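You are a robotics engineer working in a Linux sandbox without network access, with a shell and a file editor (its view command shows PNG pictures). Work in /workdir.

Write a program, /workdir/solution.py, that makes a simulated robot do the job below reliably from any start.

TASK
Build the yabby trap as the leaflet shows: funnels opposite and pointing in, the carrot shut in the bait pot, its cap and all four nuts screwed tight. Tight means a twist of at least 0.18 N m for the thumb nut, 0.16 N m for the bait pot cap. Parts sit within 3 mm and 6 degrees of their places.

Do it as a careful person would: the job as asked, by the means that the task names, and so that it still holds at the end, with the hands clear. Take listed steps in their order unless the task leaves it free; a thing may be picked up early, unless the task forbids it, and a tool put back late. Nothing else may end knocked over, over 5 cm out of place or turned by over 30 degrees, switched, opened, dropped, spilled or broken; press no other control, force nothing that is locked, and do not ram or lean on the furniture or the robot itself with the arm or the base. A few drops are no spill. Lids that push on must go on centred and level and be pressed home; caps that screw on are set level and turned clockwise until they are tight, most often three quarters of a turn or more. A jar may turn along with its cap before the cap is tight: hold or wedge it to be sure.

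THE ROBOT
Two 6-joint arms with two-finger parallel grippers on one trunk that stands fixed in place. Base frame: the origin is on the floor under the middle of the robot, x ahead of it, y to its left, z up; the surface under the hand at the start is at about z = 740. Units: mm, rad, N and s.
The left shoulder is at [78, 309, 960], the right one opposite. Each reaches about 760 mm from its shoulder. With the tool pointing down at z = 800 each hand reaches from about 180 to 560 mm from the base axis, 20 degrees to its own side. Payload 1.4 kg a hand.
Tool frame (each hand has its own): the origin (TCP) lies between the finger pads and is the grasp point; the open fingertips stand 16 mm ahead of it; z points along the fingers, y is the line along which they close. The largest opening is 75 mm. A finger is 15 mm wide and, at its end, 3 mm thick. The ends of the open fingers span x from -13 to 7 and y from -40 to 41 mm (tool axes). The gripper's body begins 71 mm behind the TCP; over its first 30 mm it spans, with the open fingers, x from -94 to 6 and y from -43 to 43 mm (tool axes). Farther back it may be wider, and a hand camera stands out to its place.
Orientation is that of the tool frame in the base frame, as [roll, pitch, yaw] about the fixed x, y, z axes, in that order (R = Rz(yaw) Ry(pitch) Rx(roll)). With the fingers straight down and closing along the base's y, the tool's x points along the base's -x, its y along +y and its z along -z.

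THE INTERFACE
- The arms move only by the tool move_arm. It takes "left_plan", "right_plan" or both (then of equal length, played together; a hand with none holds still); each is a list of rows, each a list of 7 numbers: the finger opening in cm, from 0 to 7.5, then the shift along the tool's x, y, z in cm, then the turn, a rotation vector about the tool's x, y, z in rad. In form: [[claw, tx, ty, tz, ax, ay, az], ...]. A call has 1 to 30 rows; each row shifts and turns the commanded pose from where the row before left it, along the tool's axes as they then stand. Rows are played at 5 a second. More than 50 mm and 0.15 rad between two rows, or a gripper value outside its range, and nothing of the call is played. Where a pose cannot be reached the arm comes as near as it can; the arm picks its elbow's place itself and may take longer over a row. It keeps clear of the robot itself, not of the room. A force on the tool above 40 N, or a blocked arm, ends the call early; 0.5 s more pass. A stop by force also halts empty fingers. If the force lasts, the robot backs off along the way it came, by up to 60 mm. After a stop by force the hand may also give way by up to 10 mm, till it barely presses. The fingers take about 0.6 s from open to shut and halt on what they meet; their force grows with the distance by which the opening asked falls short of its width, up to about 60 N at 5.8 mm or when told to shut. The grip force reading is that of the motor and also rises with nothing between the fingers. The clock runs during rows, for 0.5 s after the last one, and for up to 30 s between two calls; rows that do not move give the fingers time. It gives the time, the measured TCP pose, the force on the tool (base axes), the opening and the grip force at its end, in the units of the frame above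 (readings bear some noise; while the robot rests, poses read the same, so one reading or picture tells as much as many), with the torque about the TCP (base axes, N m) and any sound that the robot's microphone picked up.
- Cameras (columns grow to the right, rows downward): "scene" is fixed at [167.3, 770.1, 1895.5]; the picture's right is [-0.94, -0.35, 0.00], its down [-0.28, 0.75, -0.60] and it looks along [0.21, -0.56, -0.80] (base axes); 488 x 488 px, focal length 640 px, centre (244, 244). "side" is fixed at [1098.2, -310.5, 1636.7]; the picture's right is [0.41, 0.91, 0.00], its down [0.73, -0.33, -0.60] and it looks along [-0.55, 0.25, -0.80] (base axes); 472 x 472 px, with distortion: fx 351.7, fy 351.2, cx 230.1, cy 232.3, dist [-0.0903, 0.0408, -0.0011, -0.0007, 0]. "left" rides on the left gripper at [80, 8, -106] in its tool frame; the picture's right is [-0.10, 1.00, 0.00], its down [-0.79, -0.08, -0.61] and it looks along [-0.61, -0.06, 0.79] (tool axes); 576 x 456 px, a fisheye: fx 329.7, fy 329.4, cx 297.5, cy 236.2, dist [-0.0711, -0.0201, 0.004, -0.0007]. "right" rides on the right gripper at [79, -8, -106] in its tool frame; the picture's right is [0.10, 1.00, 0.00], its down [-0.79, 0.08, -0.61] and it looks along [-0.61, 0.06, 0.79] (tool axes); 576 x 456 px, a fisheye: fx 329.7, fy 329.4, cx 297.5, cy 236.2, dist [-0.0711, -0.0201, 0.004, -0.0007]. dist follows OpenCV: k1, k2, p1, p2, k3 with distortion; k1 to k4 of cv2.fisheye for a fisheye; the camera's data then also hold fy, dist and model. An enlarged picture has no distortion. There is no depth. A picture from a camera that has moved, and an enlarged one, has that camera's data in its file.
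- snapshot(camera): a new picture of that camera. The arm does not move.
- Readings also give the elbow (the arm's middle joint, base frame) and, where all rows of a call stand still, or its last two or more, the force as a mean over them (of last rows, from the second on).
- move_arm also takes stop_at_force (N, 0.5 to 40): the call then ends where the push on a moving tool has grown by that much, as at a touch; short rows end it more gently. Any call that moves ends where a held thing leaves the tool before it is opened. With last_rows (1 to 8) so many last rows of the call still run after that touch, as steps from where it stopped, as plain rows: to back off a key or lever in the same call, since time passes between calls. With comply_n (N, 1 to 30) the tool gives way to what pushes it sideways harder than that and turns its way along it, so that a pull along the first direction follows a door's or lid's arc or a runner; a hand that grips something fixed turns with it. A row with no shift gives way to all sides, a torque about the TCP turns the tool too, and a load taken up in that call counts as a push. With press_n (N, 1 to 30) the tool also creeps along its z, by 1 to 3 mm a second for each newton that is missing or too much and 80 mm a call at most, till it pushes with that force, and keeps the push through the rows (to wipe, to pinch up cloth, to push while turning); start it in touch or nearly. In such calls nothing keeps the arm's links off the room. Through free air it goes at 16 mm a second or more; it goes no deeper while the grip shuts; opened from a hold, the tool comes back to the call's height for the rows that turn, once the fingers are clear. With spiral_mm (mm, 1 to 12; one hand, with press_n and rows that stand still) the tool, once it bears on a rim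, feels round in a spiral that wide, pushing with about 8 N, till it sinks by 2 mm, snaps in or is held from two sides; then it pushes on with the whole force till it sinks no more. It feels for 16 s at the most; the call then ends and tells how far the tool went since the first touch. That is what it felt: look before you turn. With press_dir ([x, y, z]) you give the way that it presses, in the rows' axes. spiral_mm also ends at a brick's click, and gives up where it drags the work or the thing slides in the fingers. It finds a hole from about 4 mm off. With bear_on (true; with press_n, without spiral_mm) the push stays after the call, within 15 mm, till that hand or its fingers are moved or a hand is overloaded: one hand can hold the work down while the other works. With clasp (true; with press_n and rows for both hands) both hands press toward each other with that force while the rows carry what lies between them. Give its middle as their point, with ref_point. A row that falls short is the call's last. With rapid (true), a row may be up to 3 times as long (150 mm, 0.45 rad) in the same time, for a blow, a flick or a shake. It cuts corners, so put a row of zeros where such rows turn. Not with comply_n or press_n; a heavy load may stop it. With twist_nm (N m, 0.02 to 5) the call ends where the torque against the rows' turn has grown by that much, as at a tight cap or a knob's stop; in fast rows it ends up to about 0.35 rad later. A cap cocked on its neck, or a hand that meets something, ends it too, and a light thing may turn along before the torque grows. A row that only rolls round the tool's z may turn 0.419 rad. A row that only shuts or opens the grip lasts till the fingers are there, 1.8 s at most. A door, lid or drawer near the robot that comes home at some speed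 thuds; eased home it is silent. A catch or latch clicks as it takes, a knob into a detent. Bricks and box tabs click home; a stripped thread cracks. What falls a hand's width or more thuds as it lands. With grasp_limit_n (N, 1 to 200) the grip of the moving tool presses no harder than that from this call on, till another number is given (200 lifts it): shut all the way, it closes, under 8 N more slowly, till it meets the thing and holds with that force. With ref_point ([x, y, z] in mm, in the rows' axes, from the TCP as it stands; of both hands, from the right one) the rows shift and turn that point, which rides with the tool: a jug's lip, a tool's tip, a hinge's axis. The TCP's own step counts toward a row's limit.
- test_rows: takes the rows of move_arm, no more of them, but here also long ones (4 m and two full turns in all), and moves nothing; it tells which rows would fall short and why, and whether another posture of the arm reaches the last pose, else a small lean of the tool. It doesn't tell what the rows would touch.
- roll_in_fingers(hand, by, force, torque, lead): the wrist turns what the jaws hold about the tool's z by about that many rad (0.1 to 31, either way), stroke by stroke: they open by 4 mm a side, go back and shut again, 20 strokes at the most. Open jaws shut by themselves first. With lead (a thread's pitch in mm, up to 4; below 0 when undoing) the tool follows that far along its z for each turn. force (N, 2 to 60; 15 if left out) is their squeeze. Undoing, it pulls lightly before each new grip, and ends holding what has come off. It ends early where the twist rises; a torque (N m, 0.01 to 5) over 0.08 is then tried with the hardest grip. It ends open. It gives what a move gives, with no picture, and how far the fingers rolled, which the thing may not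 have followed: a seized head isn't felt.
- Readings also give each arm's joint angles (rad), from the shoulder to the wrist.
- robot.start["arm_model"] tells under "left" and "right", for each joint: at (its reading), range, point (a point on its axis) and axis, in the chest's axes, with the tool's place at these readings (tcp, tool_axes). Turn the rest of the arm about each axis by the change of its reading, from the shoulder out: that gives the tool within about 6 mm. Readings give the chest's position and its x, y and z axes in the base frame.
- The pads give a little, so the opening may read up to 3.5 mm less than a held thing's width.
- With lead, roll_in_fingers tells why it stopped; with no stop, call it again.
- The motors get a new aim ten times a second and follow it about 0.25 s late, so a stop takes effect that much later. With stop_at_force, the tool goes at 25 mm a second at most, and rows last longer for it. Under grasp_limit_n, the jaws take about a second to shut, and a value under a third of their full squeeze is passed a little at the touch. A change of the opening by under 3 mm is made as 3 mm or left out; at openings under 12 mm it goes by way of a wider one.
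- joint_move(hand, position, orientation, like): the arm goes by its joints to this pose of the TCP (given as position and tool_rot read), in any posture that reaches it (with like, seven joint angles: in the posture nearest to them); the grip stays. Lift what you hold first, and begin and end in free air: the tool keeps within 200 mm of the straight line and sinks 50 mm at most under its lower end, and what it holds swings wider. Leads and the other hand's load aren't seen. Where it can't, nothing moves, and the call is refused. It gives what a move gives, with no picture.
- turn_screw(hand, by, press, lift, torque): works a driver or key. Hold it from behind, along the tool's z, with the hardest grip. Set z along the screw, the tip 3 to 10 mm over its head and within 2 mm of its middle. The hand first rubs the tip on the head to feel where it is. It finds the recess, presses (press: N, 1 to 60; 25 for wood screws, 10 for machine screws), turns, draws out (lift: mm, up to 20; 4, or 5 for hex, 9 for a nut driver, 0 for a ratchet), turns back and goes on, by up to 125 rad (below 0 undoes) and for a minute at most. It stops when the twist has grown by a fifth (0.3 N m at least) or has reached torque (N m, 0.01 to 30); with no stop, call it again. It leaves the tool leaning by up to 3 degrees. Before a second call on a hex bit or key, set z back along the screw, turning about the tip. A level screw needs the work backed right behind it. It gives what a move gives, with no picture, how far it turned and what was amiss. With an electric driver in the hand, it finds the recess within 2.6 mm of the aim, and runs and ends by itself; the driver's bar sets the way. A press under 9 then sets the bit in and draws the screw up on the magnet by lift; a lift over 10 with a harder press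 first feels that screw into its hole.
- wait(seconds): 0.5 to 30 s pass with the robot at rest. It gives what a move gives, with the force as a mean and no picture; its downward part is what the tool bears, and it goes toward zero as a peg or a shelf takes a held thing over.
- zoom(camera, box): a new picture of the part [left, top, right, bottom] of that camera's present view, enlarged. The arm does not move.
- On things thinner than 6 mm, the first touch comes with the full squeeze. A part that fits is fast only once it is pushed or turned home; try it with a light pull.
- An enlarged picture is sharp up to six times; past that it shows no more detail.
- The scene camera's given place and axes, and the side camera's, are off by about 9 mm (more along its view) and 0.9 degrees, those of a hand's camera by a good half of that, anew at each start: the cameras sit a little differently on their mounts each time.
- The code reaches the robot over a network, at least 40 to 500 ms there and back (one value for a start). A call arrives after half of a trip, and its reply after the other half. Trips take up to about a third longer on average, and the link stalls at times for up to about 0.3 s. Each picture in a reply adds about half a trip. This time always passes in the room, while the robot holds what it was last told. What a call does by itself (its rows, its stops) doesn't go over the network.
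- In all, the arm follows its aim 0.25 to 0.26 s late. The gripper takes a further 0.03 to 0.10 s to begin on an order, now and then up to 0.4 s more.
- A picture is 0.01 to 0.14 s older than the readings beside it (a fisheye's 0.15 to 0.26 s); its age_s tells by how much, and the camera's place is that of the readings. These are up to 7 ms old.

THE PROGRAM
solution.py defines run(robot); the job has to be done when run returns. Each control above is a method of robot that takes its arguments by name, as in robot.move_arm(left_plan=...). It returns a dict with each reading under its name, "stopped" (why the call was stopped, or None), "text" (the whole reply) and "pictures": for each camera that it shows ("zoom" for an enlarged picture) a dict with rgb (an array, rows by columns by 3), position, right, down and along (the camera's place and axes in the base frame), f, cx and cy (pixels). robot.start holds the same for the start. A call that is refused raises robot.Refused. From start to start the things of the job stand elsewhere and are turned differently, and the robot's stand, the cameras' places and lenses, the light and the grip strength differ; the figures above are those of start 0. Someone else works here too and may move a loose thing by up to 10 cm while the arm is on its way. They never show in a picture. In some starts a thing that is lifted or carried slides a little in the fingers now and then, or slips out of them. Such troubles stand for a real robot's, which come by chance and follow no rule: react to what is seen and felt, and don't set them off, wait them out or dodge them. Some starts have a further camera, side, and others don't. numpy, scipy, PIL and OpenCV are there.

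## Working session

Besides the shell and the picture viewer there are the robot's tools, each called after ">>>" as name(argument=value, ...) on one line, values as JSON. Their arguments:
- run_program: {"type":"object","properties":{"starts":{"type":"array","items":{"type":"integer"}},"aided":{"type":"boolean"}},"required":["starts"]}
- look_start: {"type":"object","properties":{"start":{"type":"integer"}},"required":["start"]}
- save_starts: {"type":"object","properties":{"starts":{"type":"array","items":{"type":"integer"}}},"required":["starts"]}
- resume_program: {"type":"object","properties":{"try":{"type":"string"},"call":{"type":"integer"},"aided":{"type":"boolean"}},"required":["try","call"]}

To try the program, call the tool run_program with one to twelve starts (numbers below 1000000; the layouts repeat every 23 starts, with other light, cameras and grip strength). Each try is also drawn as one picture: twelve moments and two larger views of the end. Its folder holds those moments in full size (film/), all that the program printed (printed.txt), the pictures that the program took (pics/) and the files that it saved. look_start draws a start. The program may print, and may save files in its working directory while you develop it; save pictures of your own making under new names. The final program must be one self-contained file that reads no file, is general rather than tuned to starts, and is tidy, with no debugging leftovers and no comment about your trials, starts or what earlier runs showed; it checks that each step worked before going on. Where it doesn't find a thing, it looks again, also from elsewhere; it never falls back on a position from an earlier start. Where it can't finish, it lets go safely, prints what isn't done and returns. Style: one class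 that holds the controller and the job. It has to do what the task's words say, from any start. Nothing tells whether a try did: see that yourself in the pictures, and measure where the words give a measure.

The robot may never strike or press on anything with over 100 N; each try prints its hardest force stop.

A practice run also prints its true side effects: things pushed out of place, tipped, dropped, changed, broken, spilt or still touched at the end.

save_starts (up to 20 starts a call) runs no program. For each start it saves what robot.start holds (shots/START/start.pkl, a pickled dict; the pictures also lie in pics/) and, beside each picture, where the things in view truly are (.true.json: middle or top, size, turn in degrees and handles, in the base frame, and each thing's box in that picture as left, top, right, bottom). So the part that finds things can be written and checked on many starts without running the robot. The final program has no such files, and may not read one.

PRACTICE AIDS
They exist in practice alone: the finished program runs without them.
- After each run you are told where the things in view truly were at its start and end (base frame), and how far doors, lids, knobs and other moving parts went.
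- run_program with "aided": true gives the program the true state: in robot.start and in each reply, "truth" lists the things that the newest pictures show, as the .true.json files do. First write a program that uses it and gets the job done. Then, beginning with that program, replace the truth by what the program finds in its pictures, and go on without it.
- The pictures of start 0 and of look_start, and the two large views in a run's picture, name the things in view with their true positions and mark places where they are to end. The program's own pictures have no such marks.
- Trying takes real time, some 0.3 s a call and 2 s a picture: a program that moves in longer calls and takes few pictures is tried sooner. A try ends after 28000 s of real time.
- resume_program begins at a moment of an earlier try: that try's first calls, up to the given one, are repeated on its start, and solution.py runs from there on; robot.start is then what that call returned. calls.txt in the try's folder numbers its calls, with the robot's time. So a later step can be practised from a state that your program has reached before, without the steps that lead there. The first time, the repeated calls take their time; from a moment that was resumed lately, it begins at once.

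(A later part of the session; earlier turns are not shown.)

>>> run_program(starts=[360,361,364,365,366,368,369,370,371,372,373,374])

```text
start 360: the program ran to its end; ended at 2579 s after 1414 calls; force stops 0; side effects: none; picture: runs/052_start360/film.png
truly, at the start (base frame, mm): yabby trap base middle [577.0, 19.0, 811.0], turned -179.0 degrees; corner post middle [317.0, 465.0, 796.0], turned -103.0 degrees; mesh wall middle [484.0, 192.0, 800.0], turned 1.0 degrees; corner post middle [535.0, 454.0, 796.0], turned -89.0 degrees; mesh wall middle [483.0, 246.0, 800.0], turned 1.0 degrees; corner post middle [501.0, 503.0, 796.0], turned -56.0 degrees; funnel wall middle [483.0, 309.0, 800.0], turned 1.0 degrees; corner post middle [470.0, 409.0, 796.0], turned -109.0 degrees; funnel wall middle [482.0, 363.0, 800.0], turned 1.0 degrees; carrot chunk middle [403.0, -247.0, 764.0], turned 166.0 degrees; top rim middle [656.0, -276.0, 764.0], turned -82.0 degrees; thumb nut middle [476.0, -260.0, 746.0], turned -11.0 degrees; thumb nut middle [441.0, -412.0, 746.0], turned -95.0 degrees; thumb nut middle [372.0, 76.0, 746.0], turned -11.0 degrees; thumb nut middle [333.0, 3.0, 746.0], turned 24.0 degrees; bait pot cap middle [371.0, -425.0, 752.0], turned 8.0 degrees
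truly, at the end (base frame, mm): yabby trap base middle [345.0, 26.0, 811.0], turned -172.0 degrees; corner post middle [439.0, 153.0, 806.0], turned -171.0 degrees; mesh wall middle [234.0, 10.0, 808.0], turned -82.0 degrees; corner post middle [250.0, -101.0, 806.0], turned -171.0 degrees; mesh wall middle [455.0, 43.0, 808.0], turned -81.0 degrees; corner post middle [472.0, -68.0, 806.0], turned 5.0 degrees; funnel wall middle [359.0, -74.0, 808.0], turned 8.0 degrees; corner post middle [217.0, 120.0, 806.0], turned -173.0 degrees; funnel wall middle [329.0, 128.0, 808.0], turned -172.0 degrees; top rim middle [346.0, 26.0, 886.0], turned 8.0 degrees; thumb nut middle [472.0, -68.0, 882.0], turned 2.0 degrees; thumb nut middle [218.0, 121.0, 876.0], turned 128.0 degrees; thumb nut middle [440.0, 154.0, 876.0], turned 66.0 degrees; thumb nut middle [251.0, -101.0, 876.0], turned 36.0 degrees; bait pot cap middle [345.0, 26.0, 791.0], turned 12.0 degrees; wall rack middle [483.0, 277.0, 755.0], turned 1.0 degrees
Setback: the post did not go in.
Setback: the post did not go in.
Setback: the post did not go in.
Setback: the post is not seen in its seat.
Setback: the nut is out of reach for turning.
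Setback: the nut is out of reach for turning.
Setback: the nut is out of reach for turning.
Setback: the nut is out of reach for turning.
Setback: the nut is out of reach for turning.
Setback: the nut is out of reach for turning.
Setback: the nut is out of reach for turning.
Setback: the nut is out of reach for turning.
Stopped because the nut is out of reach for turning. Not done: nut.

start 361: the program ran to its end; ended at 2108 s after 1022 calls; force stops 0; side effects: none; picture: runs/052_start361/film.png
truly, at the start (base frame, mm): yabby trap base middle [623.0, -22.0, 811.0], turned -84.0 degrees; corner post middle [618.0, 429.0, 796.0], turned -73.0 degrees; mesh wall middle [557.0, 175.0, 800.0], turned 12.0 degrees; corner post middle [374.0, 409.0, 796.0], turned -99.0 degrees; mesh wall middle [546.0, 227.0, 800.0], turned 12.0 degrees; corner post middle [569.0, 480.0, 796.0], turned -84.0 degrees; funnel wall middle [532.0, 289.0, 800.0], turned 12.0 degrees; corner post middle [427.0, 431.0, 796.0], turned -77.0 degrees; funnel wall middle [521.0, 342.0, 800.0], turned 12.0 degrees; carrot chunk middle [476.0, -499.0, 764.0], turned -89.0 degrees; top rim middle [669.0, -311.0, 764.0], turned 180.0 degrees; thumb nut middle [334.0, 80.0, 746.0], turned 10.0 degrees; thumb nut middle [626.0, -583.0, 746.0], turned 155.0 degrees; thumb nut middle [501.0, -255.0, 746.0], turned -56.0 degrees; thumb nut middle [418.0, -22.0, 746.0], turned 1.0 degrees; bait pot cap middle [370.0, -159.0, 752.0], turned -62.0 degrees
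truly, at the end (base frame, mm): yabby trap base middle [322.0, 2.0, 811.0], turned -90.0 degrees; corner post middle [209.0, -110.0, 806.0], turned -90.0 degrees; mesh wall middle [433.0, 3.0, 808.0], turned -90.0 degrees; corner post middle [433.0, 115.0, 806.0], turned -86.0 degrees; mesh wall middle [209.0, 2.0, 808.0], turned -90.0 degrees; corner post middle [434.0, -109.0, 806.0], turned 177.0 degrees; funnel wall middle [322.0, -101.0, 808.0], turned 0.0 degrees; corner post middle [209.0, 114.0, 806.0], turned -91.0 degrees; funnel wall middle [321.0, 105.0, 808.0], turned -180.0 degrees; top rim middle [321.0, 1.0, 886.0], turned -180.0 degrees; thumb nut middle [209.0, 114.0, 876.0], turned -94.0 degrees; thumb nut middle [433.0, 115.0, 876.0], turned -124.0 degrees; thumb nut middle [434.0, -109.0, 876.0], turned -59.0 degrees; thumb nut middle [210.0, -110.0, 876.0], turned 6.0 degrees; bait pot cap middle [322.0, 2.0, 791.0], turned -93.0 degrees; wall rack middle [540.0, 256.0, 755.0], turned 13.0 degrees
The trap is built.

start 364: the program ran to its end; ended at 1762 s after 984 calls; force stops 0; side effects: none; picture: runs/052_start364/film.png
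truly, at the start (base frame, mm): yabby trap base middle [301.0, 7.0, 811.0], turned -177.0 degrees; corner post middle [362.0, 451.0, 796.0], turned -102.0 degrees; mesh wall middle [556.0, 143.0, 800.0], turned 2.0 degrees; corner post middle [420.0, 386.0, 796.0], turned -99.0 degrees; mesh wall middle [554.0, 197.0, 800.0], turned 2.0 degrees; corner post middle [465.0, 511.0, 796.0], turned -89.0 degrees; funnel wall middle [551.0, 260.0, 800.0], turned 2.0 degrees; corner post middle [354.0, 334.0, 796.0], turned -70.0 degrees; funnel wall middle [550.0, 314.0, 800.0], turned 2.0 degrees; carrot chunk middle [428.0, -336.0, 764.0], turned -105.0 degrees; top rim middle [767.0, -253.0, 764.0], turned -5.0 degrees; thumb nut middle [344.0, -422.0, 746.0], turned 110.0 degrees; thumb nut middle [302.0, -204.0, 746.0], turned 41.0 degrees; thumb nut middle [543.0, -369.0, 746.0], turned -108.0 degrees; thumb nut middle [521.0, -574.0, 746.0], turned -37.0 degrees; bait pot cap middle [497.0, -134.0, 752.0], turned -16.0 degrees
truly, at the end (base frame, mm): yabby trap base middle [325.0, -11.0, 811.0], turned -180.0 degrees; corner post middle [438.0, -122.0, 806.0], turned 178.0 degrees; mesh wall middle [437.0, -10.0, 808.0], turned -89.0 degrees; corner post middle [212.0, 100.0, 806.0], turned -91.0 degrees; mesh wall middle [212.0, -11.0, 808.0], turned -90.0 degrees; corner post middle [436.0, 102.0, 806.0], turned -177.0 degrees; funnel wall middle [326.0, -114.0, 808.0], turned 0.0 degrees; corner post middle [214.0, -124.0, 806.0], turned -179.0 degrees; funnel wall middle [324.0, 92.0, 808.0], turned -179.0 degrees; top rim middle [324.0, -12.0, 886.0], turned 0.0 degrees; thumb nut middle [344.0, -422.0, 746.0], turned 110.0 degrees; thumb nut middle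 [310.0, -190.0, 752.0], turned 23.0 degrees; thumb nut middle [338.0, -541.0, 746.0], turned -68.0 degrees; thumb nut middle [521.0, -574.0, 746.0], turned -37.0 degrees; bait pot cap middle [325.0, -11.0, 791.0], turned -25.0 degrees; wall rack middle [553.0, 224.0, 755.0], turned 2.0 degrees
Setback: the cap is not where it was.
Setback: the nut slipped out of the fingers.
Setback: the nut is nowhere to be seen.
Setback: the nut is nowhere to be seen.
Setback: the nut is nowhere to be seen.
Setback: the nut is nowhere to be seen.
Setback: the nut is nowhere to be seen.
Setback: the nut is nowhere to be seen.
Setback: the nut is nowhere to be seen.
Stopped because the nut is nowhere to be seen. Not done: nut, nut, nut, nut.

start 365: the program ran to its end; ended at 2224 s after 1051 calls; force stops 0; side effects: none; picture: runs/052_start365/film.png
truly, at the start (base frame, mm): yabby trap base middle [571.0, 62.0, 811.0], turned -91.0 degrees; corner post middle [361.0, 490.0, 796.0], turned -93.0 degrees; mesh wall middle [544.0, 233.0, 800.0], turned 3.0 degrees; corner post middle [465.0, 454.0, 796.0], turned -118.0 degrees; mesh wall middle [541.0, 287.0, 800.0], turned 3.0 degrees; corner post middle [501.0, 533.0, 796.0], turned -77.0 degrees; funnel wall middle [537.0, 350.0, 800.0], turned 3.0 degrees; corner post middle [543.0, 500.0, 796.0], turned -81.0 degrees; funnel wall middle [534.0, 404.0, 800.0], turned 3.0 degrees; carrot chunk middle [397.0, -197.0, 764.0], turned -119.0 degrees; top rim middle [700.0, -314.0, 764.0], turned 85.0 degrees; thumb nut middle [351.0, 115.0, 746.0], turned -100.0 degrees; thumb nut middle [401.0, -365.0, 746.0], turned -52.0 degrees; thumb nut middle [374.0, -53.0, 746.0], turned -54.0 degrees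; thumb nut middle [518.0, -393.0, 746.0], turned -145.0 degrees; bait pot cap middle [435.0, -273.0, 752.0], turned 136.0 degrees
truly, at the end (base frame, mm): yabby trap base middle [333.0, 0.0, 811.0], turned -89.0 degrees; corner post middle [447.0, -110.0, 806.0], turned 180.0 degrees; mesh wall middle [445.0, 2.0, 808.0], turned -89.0 degrees; corner post middle [443.0, 114.0, 806.0], turned -90.0 degrees; mesh wall middle [221.0, -1.0, 808.0], turned -89.0 degrees; corner post middle [222.0, -113.0, 806.0], turned -179.0 degrees; funnel wall middle [334.0, -102.0, 808.0], turned 1.0 degrees; corner post middle [219.0, 110.0, 806.0], turned -90.0 degrees; funnel wall middle [331.0, 104.0, 808.0], turned -179.0 degrees; top rim middle [333.0, 0.0, 886.0], turned -180.0 degrees; thumb nut middle [219.0, 110.0, 876.0], turned 173.0 degrees; thumb nut middle [447.0, -110.0, 876.0], turned -28.0 degrees; thumb nut middle [223.0, -114.0, 876.0], turned -108.0 degrees; thumb nut middle [443.0, 114.0, 876.0], turned -107.0 degrees; bait pot cap middle [333.0, 0.0, 791.0], turned 128.0 degrees; wall rack middle [539.0, 316.0, 755.0], turned 3.0 degrees
The trap is built.

start 366: the program ran to its end; ended at 2044 s after 1020 calls; force stops 0; side effects: none; picture: runs/052_start366/film.png
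truly, at the start (base frame, mm): yabby trap base middle [620.0, 104.0, 811.0], turned -85.0 degrees; corner post middle [346.0, 433.0, 796.0], turned -123.0 degrees; mesh wall middle [526.0, 285.0, 800.0], turned -3.0 degrees; corner post middle [606.0, 524.0, 796.0], turned -110.0 degrees; mesh wall middle [529.0, 339.0, 800.0], turned -3.0 degrees; corner post middle [649.0, 548.0, 796.0], turned -99.0 degrees; funnel wall middle [533.0, 402.0, 800.0], turned -3.0 degrees; corner post middle [513.0, 546.0, 796.0], turned -84.0 degrees; funnel wall middle [536.0, 456.0, 800.0], turned -3.0 degrees; carrot chunk middle [386.0, -242.0, 764.0], turned 101.0 degrees; top rim middle [673.0, -229.0, 764.0], turned -93.0 degrees; thumb nut middle [380.0, -143.0, 746.0], turned -170.0 degrees; thumb nut middle [301.0, -88.0, 746.0], turned 6.0 degrees; thumb nut middle [523.0, -410.0, 746.0], turned 60.0 degrees; thumb nut middle [351.0, -317.0, 746.0], turned -88.0 degrees; bait pot cap middle [410.0, -21.0, 752.0], turned 92.0 degrees
truly, at the end (base frame, mm): yabby trap base middle [317.0, 5.0, 811.0], turned -86.0 degrees; corner post middle [197.0, 108.0, 806.0], turned -177.0 degrees; mesh wall middle [428.0, 12.0, 808.0], turned -86.0 degrees; corner post middle [421.0, 124.0, 806.0], turned -84.0 degrees; mesh wall middle [204.0, -3.0, 808.0], turned -86.0 degrees; corner post middle [436.0, -100.0, 806.0], turned -177.0 degrees; funnel wall middle [324.0, -99.0, 808.0], turned 4.0 degrees; corner post middle [212.0, -115.0, 806.0], turned -177.0 degrees; funnel wall middle [309.0, 108.0, 808.0], turned -176.0 degrees; top rim middle [317.0, 4.0, 886.0], turned 4.0 degrees; thumb nut middle [213.0, -115.0, 876.0], turned -178.0 degrees; thumb nut middle [197.0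, 109.0, 876.0], turned 31.0 degrees; thumb nut middle [421.0, 124.0, 876.0], turned 95.0 degrees; thumb nut middle [436.0, -99.0, 876.0], turned -77.0 degrees; bait pot cap middle [317.0, 5.0, 791.0], turned 90.0 degrees; wall rack middle [531.0, 364.0, 755.0], turned -3.0 degrees
Setback: the cap is not where it was.
The trap is built.

start 368: the program ran to its end; ended at 1954 s after 1022 calls; force stops 0; side effects: none; picture: runs/052_start368/film.png
truly, at the start (base frame, mm): yabby trap base middle [588.0, -44.0, 811.0], turned -91.0 degrees; corner post middle [363.0, 331.0, 796.0], turned -104.0 degrees; mesh wall middle [550.0, 136.0, 800.0], turned 4.0 degrees; corner post middle [613.0, 405.0, 796.0], turned -123.0 degrees; mesh wall middle [546.0, 190.0, 800.0], turned 4.0 degrees; corner post middle [481.0, 392.0, 796.0], turned -119.0 degrees; funnel wall middle [541.0, 253.0, 800.0], turned 4.0 degrees; corner post middle [535.0, 365.0, 796.0], turned -114.0 degrees; funnel wall middle [537.0, 307.0, 800.0], turned 4.0 degrees; carrot chunk middle [399.0, -448.0, 764.0], turned 129.0 degrees; top rim middle [716.0, -431.0, 764.0], turned -1.0 degrees; thumb nut middle [566.0, -226.0, 746.0], turned -148.0 degrees; thumb nut middle [497.0, -278.0, 746.0], turned -42.0 degrees; thumb nut middle [361.0, 4.0, 746.0], turned -156.0 degrees; thumb nut middle [508.0, -442.0, 746.0], turned -153.0 degrees; bait pot cap middle [364.0, -307.0, 752.0], turned -96.0 degrees
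truly, at the end (base frame, mm): yabby trap base middle [324.0, -20.0, 811.0], turned -92.0 degrees; corner post middle [217.0, 95.0, 806.0], turned -93.0 degrees; mesh wall middle [436.0, -24.0, 808.0], turned -92.0 degrees; corner post middle [441.0, 87.0, 806.0], turned -179.0 degrees; mesh wall middle [212.0, -15.0, 808.0], turned -92.0 degrees; corner post middle [432.0, -136.0, 806.0], turned 176.0 degrees; funnel wall middle [321.0, -123.0, 808.0], turned -2.0 degrees; corner post middle [208.0, -128.0, 806.0], turned -91.0 degrees; funnel wall middle [329.0, 81.0, 808.0], turned 178.0 degrees; top rim middle [324.0, -21.0, 886.0], turned -3.0 degrees; thumb nut middle [441.0, 87.0, 876.0], turned -165.0 degrees; thumb nut middle [208.0, -128.0, 876.0], turned -112.0 degrees; thumb nut middle [217.0, 96.0, 876.0], turned 172.0 degrees; thumb nut middle [432.0, -137.0, 876.0], turned -134.0 degrees; bait pot cap middle [324.0, -20.0, 791.0], turned -102.0 degrees; wall rack middle [544.0, 219.0, 755.0], turned 4.0 degrees
Setback: the rim slipped out of the fingers.
The trap is built.

start 369: the program ran to its end; ended at 2066 s after 1084 calls; force stops 0; side effects: none; picture: runs/052_start369/film.png
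truly, at the start (base frame, mm): yabby trap base middle [571.0, 102.0, 811.0], turned -82.0 degrees; corner post middle [348.0, 592.0, 796.0], turned -88.0 degrees; mesh wall middle [502.0, 292.0, 800.0], turned 3.0 degrees; corner post middle [309.0, 486.0, 796.0], turned -111.0 degrees; mesh wall middle [500.0, 346.0, 800.0], turned 3.0 degrees; corner post middle [482.0, 614.0, 796.0], turned -59.0 degrees; funnel wall middle [497.0, 409.0, 800.0], turned 3.0 degrees; corner post middle [510.0, 537.0, 796.0], turned -80.0 degrees; funnel wall middle [494.0, 463.0, 800.0], turned 3.0 degrees; carrot chunk middle [639.0, -403.0, 764.0], turned -81.0 degrees; top rim middle [585.0, -208.0, 764.0], turned -81.0 degrees; thumb nut middle [310.0, -175.0, 746.0], turned -104.0 degrees; thumb nut middle [558.0, -501.0, 746.0], turned 53.0 degrees; thumb nut middle [329.0, -18.0, 746.0], turned 48.0 degrees; thumb nut middle [318.0, 119.0, 746.0], turned 136.0 degrees; bait pot cap middle [382.0, -145.0, 752.0], turned -89.0 degrees
truly, at the end (base frame, mm): yabby trap base middle [320.0, 37.0, 811.0], turned -88.0 degrees; corner post middle [435.0, -71.0, 806.0], turned -180.0 degrees; mesh wall middle [432.0, 41.0, 808.0], turned -88.0 degrees; corner post middle [211.0, -78.0, 806.0], turned -177.0 degrees; mesh wall middle [207.0, 33.0, 808.0], turned -88.0 degrees; corner post middle [428.0, 152.0, 806.0], turned -86.0 degrees; funnel wall middle [322.0, -65.0, 808.0], turned 2.0 degrees; corner post middle [204.0, 145.0, 806.0], turned -89.0 degrees; funnel wall middle [317.0, 140.0, 808.0], turned -178.0 degrees; top rim middle [319.0, 38.0, 886.0], turned 2.0 degrees; thumb nut middle [212.0, -78.0, 876.0], turned -152.0 degrees; thumb nut middle [435.0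, -71.0, 876.0], turned 86.0 degrees; thumb nut middle [428.0, 153.0, 876.0], turned 24.0 degrees; thumb nut middle [205.0, 146.0, 876.0], turned -110.0 degrees; bait pot cap middle [320.0, 37.0, 791.0], turned -95.0 degrees; wall rack middle [499.0, 372.0, 755.0], turned 3.0 degrees
The trap is built.

start 370: the program ran to its end; ended at 1865 s after 955 calls; force stops 0; side effects: none; picture: runs/052_start370/film.png
truly, at the start (base frame, mm): yabby trap base middle [610.0, 52.0, 811.0], turned -97.0 degrees; corner post middle [351.0, 443.0, 796.0], turned -120.0 degrees; mesh wall middle [556.0, 237.0, 800.0], turned 4.0 degrees; corner post middle [391.0, 382.0, 796.0], turned -98.0 degrees; mesh wall middle [552.0, 291.0, 800.0], turned 4.0 degrees; corner post middle [443.0, 519.0, 796.0], turned -52.0 degrees; funnel wall middle [548.0, 354.0, 800.0], turned 4.0 degrees; corner post middle [661.0, 483.0, 796.0], turned -82.0 degrees; funnel wall middle [544.0, 407.0, 800.0], turned 4.0 degrees; carrot chunk middle [493.0, -367.0, 764.0], turned 157.0 degrees; top rim middle [740.0, -278.0, 764.0], turned -17.0 degrees; thumb nut middle [504.0, -247.0, 746.0], turned 36.0 degrees; thumb nut middle [368.0, -115.0, 746.0], turned 107.0 degrees; thumb nut middle [248.0, -197.0, 746.0], turned 43.0 degrees; thumb nut middle [517.0, -525.0, 746.0], turned 108.0 degrees; bait pot cap middle [365.0, -267.0, 752.0], turned -46.0 degrees
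truly, at the end (base frame, mm): yabby trap base middle [321.0, -4.0, 811.0], turned -91.0 degrees; corner post middle [207.0, -114.0, 806.0], turned 178.0 degrees; mesh wall middle [432.0, -6.0, 808.0], turned -91.0 degrees; corner post middle [434.0, 107.0, 806.0], turned -91.0 degrees; mesh wall middle [209.0, -2.0, 808.0], turned -91.0 degrees; corner post middle [211.0, 110.0, 806.0], turned -92.0 degrees; funnel wall middle [319.0, -107.0, 808.0], turned -1.0 degrees; corner post middle [431.0, -118.0, 806.0], turned 177.0 degrees; funnel wall middle [323.0, 99.0, 808.0], turned 179.0 degrees; top rim middle [321.0, -4.0, 886.0], turned -1.0 degrees; thumb nut middle [211.0, 110.0, 876.0], turned 73.0 degrees; thumb nut middle [207.0, -114.0, 876.0], turned 100.0 degrees; thumb nut middle [435.0, 106.0, 876.0], turned -44.0 degrees; thumb nut middle [431.0, -118.0, 876.0], turned 142.0 degrees; bait pot cap middle [321.0, -4.0, 791.0], turned -54.0 degrees; wall rack middle [551.0, 318.0, 755.0], turned 4.0 degrees
The trap is built.

start 371: the program ran to its end; ended at 2509 s after 1053 calls; force stops 0; side effects: none; picture: runs/052_start371/film.png
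truly, at the start (base frame, mm): yabby trap base middle [423.0, 211.0, 811.0], turned -93.0 degrees; corner post middle [316.0, 569.0, 796.0], turned -85.0 degrees; mesh wall middle [509.0, 383.0, 800.0], turned -1.0 degrees; corner post middle [360.0, 636.0, 796.0], turned -127.0 degrees; mesh wall middle [510.0, 437.0, 800.0], turned -1.0 degrees; corner post middle [549.0, 694.0, 796.0], turned -83.0 degrees; funnel wall middle [511.0, 501.0, 800.0], turned -1.0 degrees; corner post middle [365.0, 535.0, 796.0], turned -79.0 degrees; funnel wall middle [512.0, 555.0, 800.0], turned -1.0 degrees; carrot chunk middle [453.0, -284.0, 764.0], turned 124.0 degrees; top rim middle [725.0, -97.0, 764.0], turned -15.0 degrees; thumb nut middle [320.0, -119.0, 746.0], turned 15.0 degrees; thumb nut middle [652.0, 108.0, 746.0], turned -66.0 degrees; thumb nut middle [314.0, -5.0, 746.0], turned -105.0 degrees; thumb nut middle [506.0, -56.0, 746.0], turned -143.0 degrees; bait pot cap middle [650.0, -304.0, 752.0], turned 5.0 degrees
truly, at the end (base frame, mm): yabby trap base middle [327.0, 1.0, 811.0], turned -89.0 degrees; corner post middle [216.0, -112.0, 806.0], turned -178.0 degrees; mesh wall middle [439.0, 3.0, 808.0], turned -89.0 degrees; corner post middle [437.0, 115.0, 806.0], turned -179.0 degrees; mesh wall middle [214.0, -1.0, 808.0], turned -89.0 degrees; corner post middle [440.0, -109.0, 806.0], turned -180.0 degrees; funnel wall middle [329.0, -102.0, 808.0], turned 1.0 degrees; corner post middle [213.0, 112.0, 806.0], turned -91.0 degrees; funnel wall middle [326.0, 104.0, 808.0], turned -179.0 degrees; top rim middle [327.0, 0.0, 886.0], turned 1.0 degrees; thumb nut middle [441.0, -109.0, 876.0], turned -5.0 degrees; thumb nut middle [438.0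, 115.0, 876.0], turned -102.0 degrees; thumb nut middle [217.0, -113.0, 876.0], turned -146.0 degrees; thumb nut middle [214.0, 111.0, 876.0], turned -135.0 degrees; bait pot cap middle [327.0, 1.0, 791.0], turned 3.0 degrees; wall rack middle [511.0, 465.0, 755.0], turned -1.0 degrees
Setback: the nut is not where it was.
The trap is built.

start 372: the program ran to its end; ended at 2512 s after 1063 calls; force stops 0; side effects: none; picture: runs/052_start372/film.png
truly, at the start (base frame, mm): yabby trap base middle [606.0, -49.0, 811.0], turned -89.0 degrees; corner post middle [521.0, 467.0, 796.0], turned -111.0 degrees; mesh wall middle [494.0, 129.0, 800.0], turned -1.0 degrees; corner post middle [418.0, 389.0, 796.0], turned -115.0 degrees; mesh wall middle [495.0, 183.0, 800.0], turned -1.0 degrees; corner post middle [670.0, 317.0, 796.0], turned -111.0 degrees; funnel wall middle [497.0, 246.0, 800.0], turned -1.0 degrees; corner post middle [479.0, 369.0, 796.0], turned -51.0 degrees; funnel wall middle [498.0, 300.0, 800.0], turned -1.0 degrees; carrot chunk middle [533.0, -380.0, 764.0], turned 58.0 degrees; top rim middle [771.0, -362.0, 764.0], turned -178.0 degrees; thumb nut middle [478.0, -237.0, 746.0], turned -108.0 degrees; thumb nut middle [343.0, -131.0, 746.0], turned -6.0 degrees; thumb nut middle [427.0, -232.0, 746.0], turned 114.0 degrees; thumb nut middle [457.0, -523.0, 746.0], turned 138.0 degrees; bait pot cap middle [394.0, -373.0, 752.0], turned 146.0 degrees
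truly, at the end (base frame, mm): yabby trap base middle [315.0, -28.0, 811.0], turned -92.0 degrees; corner post middle [430.0, 81.0, 806.0], turned -90.0 degrees; mesh wall middle [203.0, -24.0, 808.0], turned 88.0 degrees; corner post middle [423.0, -143.0, 806.0], turned 176.0 degrees; mesh wall middle [427.0, -31.0, 808.0], turned -92.0 degrees; corner post middle [199.0, -136.0, 806.0], turned 178.0 degrees; funnel wall middle [311.0, -131.0, 808.0], turned -2.0 degrees; corner post middle [206.0, 87.0, 806.0], turned -3.0 degrees; funnel wall middle [318.0, 75.0, 808.0], turned 178.0 degrees; top rim middle [315.0, -28.0, 886.0], turned 178.0 degrees; thumb nut middle [206.0, 88.0, 876.0], turned -106.0 degrees; thumb nut middle [200.0, -136.0, 876.0], turned -12.0 degrees; thumb nut middle [423.0, -143.0, 876.0], turned 15.0 degrees; thumb nut middle [430.0, 81.0, 876.0], turned -135.0 degrees; bait pot cap middle [315.0, -28.0, 791.0], turned 151.0 degrees; wall rack middle [496.0, 208.0, 755.0], turned -1.0 degrees
The trap is built.

start 373: the program ran to its end; ended at 1925 s after 1015 calls; force stops 0; side effects: none; picture: runs/052_start373/film.png
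truly, at the start (base frame, mm): yabby trap base middle [602.0, 49.0, 811.0], turned -96.0 degrees; corner post middle [605.0, 546.0, 796.0], turned -99.0 degrees; mesh wall middle [485.0, 238.0, 800.0], turned 1.0 degrees; corner post middle [452.0, 489.0, 796.0], turned -122.0 degrees; mesh wall middle [484.0, 292.0, 800.0], turned 1.0 degrees; corner post middle [675.0, 458.0, 796.0], turned -99.0 degrees; funnel wall middle [482.0, 355.0, 800.0], turned 1.0 degrees; corner post middle [665.0, 374.0, 796.0], turned -88.0 degrees; funnel wall middle [481.0, 409.0, 800.0], turned 1.0 degrees; carrot chunk middle [407.0, -459.0, 764.0], turned -143.0 degrees; top rim middle [632.0, -261.0, 764.0], turned -99.0 degrees; thumb nut middle [354.0, -55.0, 746.0], turned -68.0 degrees; thumb nut middle [275.0, -283.0, 746.0], turned 133.0 degrees; thumb nut middle [328.0, -266.0, 746.0], turned -25.0 degrees; thumb nut middle [420.0, -136.0, 746.0], turned 14.0 degrees; bait pot cap middle [550.0, -496.0, 752.0], turned 33.0 degrees
truly, at the end (base frame, mm): yabby trap base middle [327.0, -3.0, 811.0], turned -91.0 degrees; corner post middle [437.0, -116.0, 806.0], turned 177.0 degrees; mesh wall middle [438.0, -5.0, 808.0], turned -91.0 degrees; corner post middle [213.0, -113.0, 806.0], turned 180.0 degrees; mesh wall middle [214.0, 0.0, 808.0], turned -91.0 degrees; corner post middle [440.0, 107.0, 806.0], turned -91.0 degrees; funnel wall middle [324.0, -105.0, 808.0], turned -1.0 degrees; corner post middle [216.0, 111.0, 806.0], turned -92.0 degrees; funnel wall middle [328.0, 99.0, 808.0], turned 179.0 degrees; top rim middle [327.0, -3.0, 886.0], turned -1.0 degrees; thumb nut middle [213.0, -113.0, 876.0], turned -44.0 degrees; thumb nut middle [276.0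, -149.0, 746.0], turned -120.0 degrees; thumb nut middle [217.0, 111.0, 876.0], turned -122.0 degrees; thumb nut middle [441.0, 107.0, 876.0], turned 42.0 degrees; bait pot cap middle [327.0, -3.0, 791.0], turned -63.0 degrees; wall rack middle [485.0, 323.0, 755.0], turned 2.0 degrees
Setback: the nut is not where it was.
Setback: the funnel wall slipped out of the fingers.
Setback: the nut slipped out of the fingers.
Setback: the nut is not where it was.
Setback: the nut is not where it was.
Setback: the nut is not where it was.
Setback: the nut is not where it was.
Setback: the nut is not where it was.
Setback: the nut is not where it was.
Setback: the nut is not where it was.
Setback: the nut is not where it was.
Stopped because the nut is not where it was. Not done: nut.

start 374: the program ran to its end; ended at 2284 s after 1137 calls; force stops 0; side effects: none; picture: runs/052_start374/film.png
truly, at the start (base frame, mm): yabby trap base middle [583.0, 15.0, 811.0], turned -91.0 degrees; corner post middle [438.0, 491.0, 796.0], turned -123.0 degrees; mesh wall middle [565.0, 194.0, 800.0], turned 0.0 degrees; corner post middle [422.0, 372.0, 796.0], turned -116.0 degrees; mesh wall middle [565.0, 248.0, 800.0], turned 0.0 degrees; corner post middle [485.0, 441.0, 796.0], turned -64.0 degrees; funnel wall middle [566.0, 311.0, 800.0], turned 0.0 degrees; corner post middle [414.0, 280.0, 796.0], turned -55.0 degrees; funnel wall middle [566.0, 365.0, 800.0], turned 0.0 degrees; carrot chunk middle [538.0, -314.0, 764.0], turned 155.0 degrees; top rim middle [719.0, -310.0, 764.0], turned -97.0 degrees; thumb nut middle [334.0, -155.0, 746.0], turned -2.0 degrees; thumb nut middle [417.0, -84.0, 746.0], turned 126.0 degrees; thumb nut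 middle [323.0, -413.0, 746.0], turned 98.0 degrees; thumb nut middle [378.0, -310.0, 746.0], turned 19.0 degrees; bait pot cap middle [392.0, -546.0, 752.0], turned -72.0 degrees
truly, at the end (base frame, mm): yabby trap base middle [308.0, 4.0, 811.0], turned -88.0 degrees; corner post middle [416.0, 120.0, 806.0], turned -87.0 degrees; mesh wall middle [420.0, 6.0, 808.0], turned -88.0 degrees; corner post middle [199.0, -110.0, 806.0], turned -88.0 degrees; mesh wall middle [196.0, 1.0, 808.0], turned -88.0 degrees; corner post middle [192.0, 113.0, 806.0], turned -89.0 degrees; funnel wall middle [310.0, -98.0, 808.0], turned 2.0 degrees; corner post middle [423.0, -105.0, 806.0], turned 178.0 degrees; funnel wall middle [306.0, 107.0, 808.0], turned -179.0 degrees; top rim middle [308.0, 5.0, 886.0], turned 1.0 degrees; thumb nut middle [199.0, -111.0, 876.0], turned -46.0 degrees; thumb nut middle [416.0, -230.0, 746.0], turned 102.0 degrees; thumb nut middle [193.0, 113.0, 876.0], turned -91.0 degrees; thumb nut middle [423.0, -105.0, 876.0], turned 1.0 degrees; bait pot cap middle [308.0, 4.0, 791.0], turned -45.0 degrees; wall rack middle [566.0, 274.0, 755.0], turned 0.0 degrees
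Setback: the nut slipped out of the fingers.
Setback: the nut is not where it was.
Setback: the nut does not get tight.
Setback: the fingers missed the nut.
Setback: the fingers missed the nut.
Setback: the fingers missed the nut.
Setback: the fingers missed the nut.
Setback: the fingers missed the nut.
Stopped because the fingers missed the nut. Not done: nut, nut.
```

```bash
cd /workdir; ls runs/052_start360 runs/052_start360/pics | head -30; ls runs/052_start360/pics | wc -l; head -5 runs/052_start360/calls.txt | cut -c1-300; cat tools/dev.py; cat tools/full.py
```

```text
runs/052_start360:
calls.txt
film
film.png
pics
printed.txt
solution.py

runs/052_start360/pics:
000_left.json
000_left.png
000_right.json
000_right.png
000_scene.json
000_scene.png
000_side.json
000_side.png
003_left.json
003_left.png
004_zoom.json
004_zoom.png
007_left.json
007_left.png
010_right.json
010_right.png
011_zoom.json
011_zoom.png
012_zoom.json
012_zoom.png
014_zoom.json
764
1 1.0 s joint_move
2 3.5 s move_arm
3 3.7 s snapshot
4 4.0 s zoom
5 8.4 s move_arm
"""development wrapper: logging, overlays, truth"""
import sys,os,pickle,time,copy,functools,traceback
import trap
trap.cv2.setNumThreads(1)
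from trap import *
np.set_printoptions(precision=1,suppress=True,linewidth=220)
KIND={'yabby trap base':'base','corner post':'post','mesh wall':'mesh wall','funnel wall':'funnel wall','carrot chunk':'carrot','top rim':'rim','thumb nut':'nut','bait pot cap':'cap'}
def overlay(picture,fit,s=1):
    im=np.ascontiguousarray(picture['rgb']).copy()
    if s!=1: im=cv2.resize(im,None,fx=s,fy=s,interpolation=cv2.INTER_CUBIC)
    if fit is not None:
        for u,a in zip(fit.pixels,fit.agrees):
            cv2.circle(im,(int((u[0]+.5)*s*8-4),int((u[1]+.5)*s*8-4)),10,(0,255,0) if a>.4 else (255,0,255),-1,cv2.LINE_AA,3)
    return im
_fit=trap.fit_edges
LAST={}
def logged_fit(picture,model,expected,spread,scenery):
    t=time.process_time(); fit=_fit(picture,model,expected,spread,scenery); LAST.update(fit=fit,expected=expected,spread=spread,scenery=scenery,t=time.process_time()-t); return fit
trap.fit_edges=logged_fit
LOG=[None]
def brief(v):
    if isinstance(v,Body): return v.kind+'@%d,%d'%tuple(ME[0].pose(v)[:2,3])
    if isinstance(v,np.ndarray):
        if v.shape==(4,4): return 'P(%.0f %.0f %.0f y%.0f t%.0f)'%(*v[:3,3],np.degrees(heading(v)),np.degrees(np.arccos(min(1,abs(v[2,2])))))
        return str(v.ravel()) if v.size<=12 else 'A%s'%(v.shape,)
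    if isinstance(v,SimpleNamespace):
        if hasattr(v,'grasp'): return 'choice(%s tilt %.0f at %s goal %s cost %.2f)'%(v.hand,np.degrees(np.arccos(-v.grasp[2,2])),v.grasp[:3,3],brief(getattr(v,'goal',None)),getattr(v,'cost',0))
        return 'ns'
    if isinstance(v,(list,tuple)): return '['+' '.join(map(brief,v))+']'
    if isinstance(v,float): return '%.2f'%v
    if callable(v): return v.__name__
    return str(v)
ME=[None]
class Dev(TrapBuilder):
    drop_in=None; nfit=0; ncall=0; dump=True; depth=0; saving=True; check=True
    def __init__(s,robot):
        ME[0]=s; super().__init__(robot)
    def log(s,*a):
        if LOG[0] is None: LOG[0]=open('log.txt','w',buffering=1)
        print('%4d %4.0f'%(s.ncall,s.reply['time']),' '*s.depth,*a,file=LOG[0])
    def call(s,control,**k):
        s.ncall+=1; key=[n for n in k if n.endswith('_plan') and s.arms[n[:-5]].load is not None]
        if s.drop_in is not None and key and len(k[key[0]])>s.drop_in:
            h=key[0][:-5]; rows=(k[key[0]]+[[0]*7]*3)[:s.drop_in+3]
            rows=[[min(7.5,s.arms[h].gap/10+1.2) if i>=s.drop_in else row[0],*row[1:]] for i,row in enumerate(rows)]
            super().call(control,**{key[0]:rows+[[rows[-1][0]]+[0]*6]*2}); s.ncall+=1
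            super().call(control,**{key[0]:[[0]*7]*2}); s.drop_in=None; r='INJECTED the held thing left the tool'
        else:
            if s.drop_in is not None and key: s.drop_in-=len(k[key[0]])
            r=super().call(control,**k)
        if r: s.log('STOPPED',control,r)
        extra=[l for l in s.reply['text'].split('\n') if l and not l.startswith(('left','right','chest','time'))]
        extra=[l for l in extra if not l.startswith(('stops so far','stopped in'))]+[l for l in s.reply['text'].split('\n') if 'reach' in l and l not in extra]
        if extra: s.log('TEXT',*extra)
        return r
    def picture(s,camera,box=None):
        s.ncall+=1; p=super().picture(camera,box); p['n']=s.ncall; return p
    def match(s,picture,body):
        fit=super().match(picture,body); s.nfit+=1
        txt='none' if fit is None else 'match %.2f level %.2f n %d surprise %.1f stout %.1f move %s'%(fit.match,fit.level_match,fit.points,fit.surprise,0,twist(inverse(LAST['expected'])@fit.pose)*[57.3,57.3,57.3,1,1,1])
        s.log('fit %d %s %s %s%s'%(s.nfit,picture['camera'],body.kind,txt,' LOW' if fit is not None and (fit.match<.45 or fit.surprise>6) else ''))
        if s.dump:
            os.makedirs('fits',exist_ok=True); h=picture['camera']; n=picture.get('n',0)
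            if not os.path.exists('fits/p%d%s.pkl'%(n,h)):
                pic={k:v for k,v in picture.items() if k not in('features','rgb')}; pic['jpg']=cv2.imencode('.jpg',np.ascontiguousarray(picture['rgb']),[1,93,cv2.IMWRITE_JPEG_SAMPLING_FACTOR,cv2.IMWRITE_JPEG_SAMPLING_FACTOR_444])[1]
                pickle.dump(pic,open('fits/p%d%s.pkl'%(n,h),'wb'))
            pickle.dump(dict(pic='p%d%s'%(n,h),kind=body.kind,built=[(p.kind,p.seat) for p in s.parts if p.done],camera=s.pose(s.cameras[h]),world=s.pose(body),**LAST),open('fits/%d.pkl'%s.nfit,'wb'))
        return fit
    def show(s,h,tag=''):
        a=s.arms[h]; r=s.reply
        s.log(tag,h[0],'tcp',s.tool(h)[:3,3],'lag',np.round((a.aim-a.joints)*1000).astype(int),'F',r[h+'_force'],'T',r[h+'_ft_torque'],'gap',r[h+'_finger_gap'],r[h+'_grip_force'])
    def follow(s,hand,path,*a,**k):
        r=super().follow(hand,path,*a,**k)
        if not k.get('free',True): s.show(hand,'pushed miss %s'%(links(hand,s.true_joints(hand))[6]-links(hand,np.array(path)[-1])[6])[:3,3])
        return r
    def grip(s,hand,claw,*a,**k):
        r=super().grip(hand,claw,*a,**k); s.show(hand,'grip %.0f'%claw); return r
    def survey(s):
        if s.table_depth is None: super().survey()
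    def persist(s,step,*a):
        r=super().persist(step,*a)
        if s.saving: s.save('s%d'%s.ncall)
        return r
    def state(s):
        for h,a in s.arms.items(): s.log(h,'root',twist(shift(-60,-300*SIDE[h],-960)@s.pose(a.root))*[1e3,1e3,1e3,1,1,1],'off',a.errors[0]*1000,'flex',a.errors[2]*1000,'back',a.errors[3]*1000,'sag',a.sag*1000,'tool',twist(a.tool.local)*[1e3,1e3,1e3,1,1,1],'mount',twist(inverse(a.mount)@s.cameras[h].local)*[1e3,1e3,1e3,1,1,1])
    def beliefs(s):
        out=[]
        for p in s.parts:
            e=p.shape.edges[:,:2].reshape(-1,3); c=carry(s.pose(p),[(e.min(0)+e.max(0))/2])[0]
            out.append((p.kind,p.known,c.tolist(),float(np.degrees(heading(s.pose(p))))))
        return out
    def save(s,name='state'):
        d={k:v for k,v in s.__dict__.items() if k not in('robot',)}; d['reply']={k:v for k,v in s.reply.items() if k!='pictures'}
        d['lenses']={c:{k:v for k,v in p.items() if k!='features'} for c,p in s.lenses.items()}; d['beliefs_']=s.beliefs()
        pickle.dump(d,open(name+'.pkl','wb')); s.log('SAVED',name); s.state()
    @classmethod
    def load(cls,robot,path):
        s=cls.__new__(cls); s.__dict__.update(pickle.load(open(path,'rb'))); s.robot=robot; ME[0]=s; s.depth=0
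        for b in s.bodies: b.shape=SHAPES.get(b.kind)
        for p in s.parts:
            if p.done and p.kind!='carrot': s.base.shape=joined(s.base.shape,p.shape,shift(z=-SEATS[p.kind].sinks)@p.seat)
        return s
def wrap_method(name):
    def method(s,*a,**k):
        s.log('>',name,*map(brief,a),*['%s=%s'%(n,brief(v)) for n,v in k.items()]); s.depth+=1; t=time.process_time()
        try: r=getattr(super(Dev,s),name)(*a,**k)
        except Setback as e:
            s.depth-=1; s.log('<',name,'SETBACK',e); raise
        s.depth-=1; t=time.process_time()-t
        if r is not None or t>3: s.log('<',name,brief(r),'cpu %.0f'%t if t>3 else '')
        return r
    method.__name__=name; setattr(Dev,name,method)
for name in 'look look_out search confirm calibrate rest go view take release put_down set_aside plan_haul haul hand_over wiggle aim_at lower insert stands_twist screw height_over_seat place_base draw_rim_nearer fetch mount recover put_away recheck lose tap_in is_caught has_entered thread_on rock_in turn_over press_again seek_wall'.split():
    if hasattr(TrapBuilder,name): wrap_method(name)
def load_fit(run,n):
    d=pickle.load(open(f'{run}/fits/{n}.pkl','rb'))
    if isinstance(d['pic'],str): d['pic']=pickle.load(open(f"{run}/fits/{d['pic']}.pkl",'rb'))
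    d['pic']['rgb']=cv2.imdecode(d['pic']['jpg'],1); return d
import sys; sys.path.insert(0,'/workdir/tools')
from dev import *
def run(robot):
    s=Dev(robot); s.build(); print(s.ncall, 'calls', round(s.reply['time']), 's; cpu', round(time.process_time()))
```

```bash
cd /workdir; cat src/g_job.py
```

```text
    # -------------------------------------------------------------- the steps of the leaflet

    def site_costs(self, sites, spare):
        """How badly poses of the base suit the work; infinite where they leave less than some mm to spare."""
        corners, funnels = sites[:, None] @ CORNERS, SEATS["funnel wall"]
        walls = shift(z=funnels.rise) @ sites[:, None] @ funnels.places[:, 0]
        front = corners[..., 0, 3].min(1)
        slack = np.min([UPRIGHT_REACH - np.min([out_from(hand, corners) for hand in SIDE], 0).max(1),
                        front - 180,
                        100 * self.reach("left", walls[:, :1] @ WALL_HOLD.grasps)[1].max(1) - 12,
                        100 * self.reach("right", walls[:, 1:] @ HOLDS["take wall"].grasps)[1].max(1) - 8], 0)
        overhang = np.maximum(-self.table_depth[cell_of(corners[..., :3, 3])].min(1), 0)
        costs = 12 / (slack.clip(0) + 2) + np.maximum(213 - front, 0) / 6 + overhang / 25
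        return np.where((slack >= spare) & (overhang < 70 - spare), costs, np.inf)

    def place_base(self):
        """Draws the base to where an upright hand can turn every thread and the walls can be put in."""
        x, y, yaw = np.mgrid[300:336:5, -72:73:6, -0.2:0.21:0.04].reshape(3, -1)
        sites = on_table(x, y, yaw)
        for spare, limit in ((0, 3), (0, 7), (-3, 12), (-6, 20)):
            if self.site_costs(self.pose(self.base)[None], spare)[0] < limit:
                return
            costs = self.site_costs(sites, 6) + np.abs(yaw)
            self.haul(self.base, HOLDS["base"], sites[np.isfinite(costs)], costs[np.isfinite(costs)])
        raise Setback("the base does not stay where it is needed")

    def draw_rim_nearer(self, rim):
        pose = self.pose(rim)
        x, y = np.mgrid[-260:-39:20, -100:101:20].reshape(2, -1)
        goals = shift(x, y) @ pose
        out = np.min([out_from(hand, goals) for hand in SIDE], 0)
        costs = np.hypot(x, 2 * y) / 200 + np.maximum(out - 560, 0) / 25
        costs += np.maximum(-self.table_depth[cell_of((goals[:, None] @ CORNERS)[..., :3, 3])].min(1), 0) / 10
        self.haul(rim, HOLDS["wire"], goals, costs)

    def fetch(self, kind):
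        """Picks a part of a kind and gives it a free seat, such that the others can follow."""
        seating = SEATS[kind]
        parts = [part for part in self.parts if part.kind == kind]
        places = [place for place in seating.places
                  if not any(part.done and length(part.seat[:3, 3] - place[0, :3, 3]) < 20 for part in parts)]
        parts = [part for part in parts if not part.done]
        hold = HOLDS["upright cap" if kind == "cap" else kind]
        for _ in range(3):
            self.recheck()
            base = self.pose(self.base)
            goals = base @ np.array(places)
            choices = [[self.choose_grasp(part, hold, goal, seating.rise) for goal in goals] for part in parts]
            costs = np.array([[choice.cost if choice else 99 for choice in row] for row in choices])
            row, column = min(zip(*linear_sum_assignment(costs)), key=lambda pair: costs[pair])
            part, choice = parts[row], choices[row][column]
            if choice is None and "wall" in kind:
                choice = self.choose_hand_over(part, goals[column], seating.rise)
            if choice is not None:
                break
            near = min(out_from(hand, self.pose(part)) for hand in SIDE) < UPRIGHT_REACH
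            if kind == "rim":
                self.draw_rim_nearer(part)
            elif "wall" in kind or not self.set_aside(part, base[None], shared=near):
                raise Setback(f"the {kind} is out of reach")
        else:
            raise Setback(f"the {kind} cannot be brought to its seat")
        self.pick(part, choice)
        part.seat = inverse(base) @ choice.goal
        if kind == "cap":
            grasp = THREADS[kind].grasp
            first = self.sweep(choice.hand, choice.goal, grasp)[0]
            part.seat = part.seat @ spin(2, first) @ grasp @ inverse(choice.grasp)
        return part

    def mount(self, kind):
        """Brings one more part of a kind home, or goes on with one that is under way."""
        under_way = [part for part in self.parts if part.kind == kind and part.seat is not None and not part.done]
        part = under_way[0] if under_way else self.fetch(kind)
        hand = self.holder(part)
        if hand and self.arms[hand].hold is HOLDS["give wall"]:
            self.hand_over(hand)
            hand = OTHER[hand]
        if hand:
            self.insert(hand)
        elif self.height_over_seat(part) > 3.5 and kind not in THREADS:
            self.press_again(part)
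        if kind in THREADS:
            self.screw(part)
        height = self.height_over_seat(part)
        if height > 3.5:
            raise Setback(f"the {kind} stands {height:.0f} mm too high")
        if kind != "carrot":
            self.base.shape = joined(self.base.shape, part.shape, shift(z=-SEATS[kind].sinks) @ part.seat)
        part.done = True

    def recover(self):
        """After a setback, frees the hands and looks for what is lost."""
        for hand, arm in self.arms.items():
            if arm.load is None:
                if arm.claw == 0:
                    self.grip(hand, arm.hold.opening, grasp_limit_n=200)
                away = self.tool(hand) @ shift(z=-BACK_OFF)
                if self.room_check(hand)(self.true_joints(hand)) < 20 and self.reach(hand, away)[1] > 0:
                    self.slide(hand, away)
            elif self.over_seat(arm.load, 40):
                clear = self.seat_at(arm.load, SEATS[arm.load.kind].contact + 25)
                self.grip(hand, 0.0, grasp_limit_n=arm.hold.squeeze)
                self.slide(hand, shift(z=max(-self.misses(arm.load, clear)[:, 2].mean(), 0)) @ self.tool(hand))
        self.search()
        for hand, arm in self.arms.items():
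            if arm.load is not None and arm.load.seat is None:
                self.put_away(hand)

    def persist(self, step, *arguments):
        """Takes a step, and takes it again after setbacks."""
        for attempt in range(8):
            try:
                if attempt:
                    self.recover()
                return step(*arguments)
            except Setback as setback:
                last = setback
                print(f"Setback: {setback}.")
        raise last

    def withdraw(self):
        """Leaves what the hands hold on the table and takes them out of the way."""
        for hand, arm in self.arms.items():
            try:
                if arm.load is not None:
                    self.put_away(hand)
                self.rest(hand)
            except Setback as setback:
                print(f"The {hand} hand is not clear: {setback}.")

    def build(self):
        try:
            self.persist(self.survey)
            self.persist(self.place_base)
            for kind in SEATS:
                while any(part.kind == kind and not part.done for part in self.parts):
                    self.persist(self.mount, kind)
            print("The trap is built.")
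        except Setback as setback:
            left = [part.kind for part in self.parts if part.kind in SEATS and not part.done]
            print(f"Stopped because {setback}. Not done: {', '.join(left)}.")
        self.withdraw()


def run(robot):
    TrapBuilder(robot).build()
```

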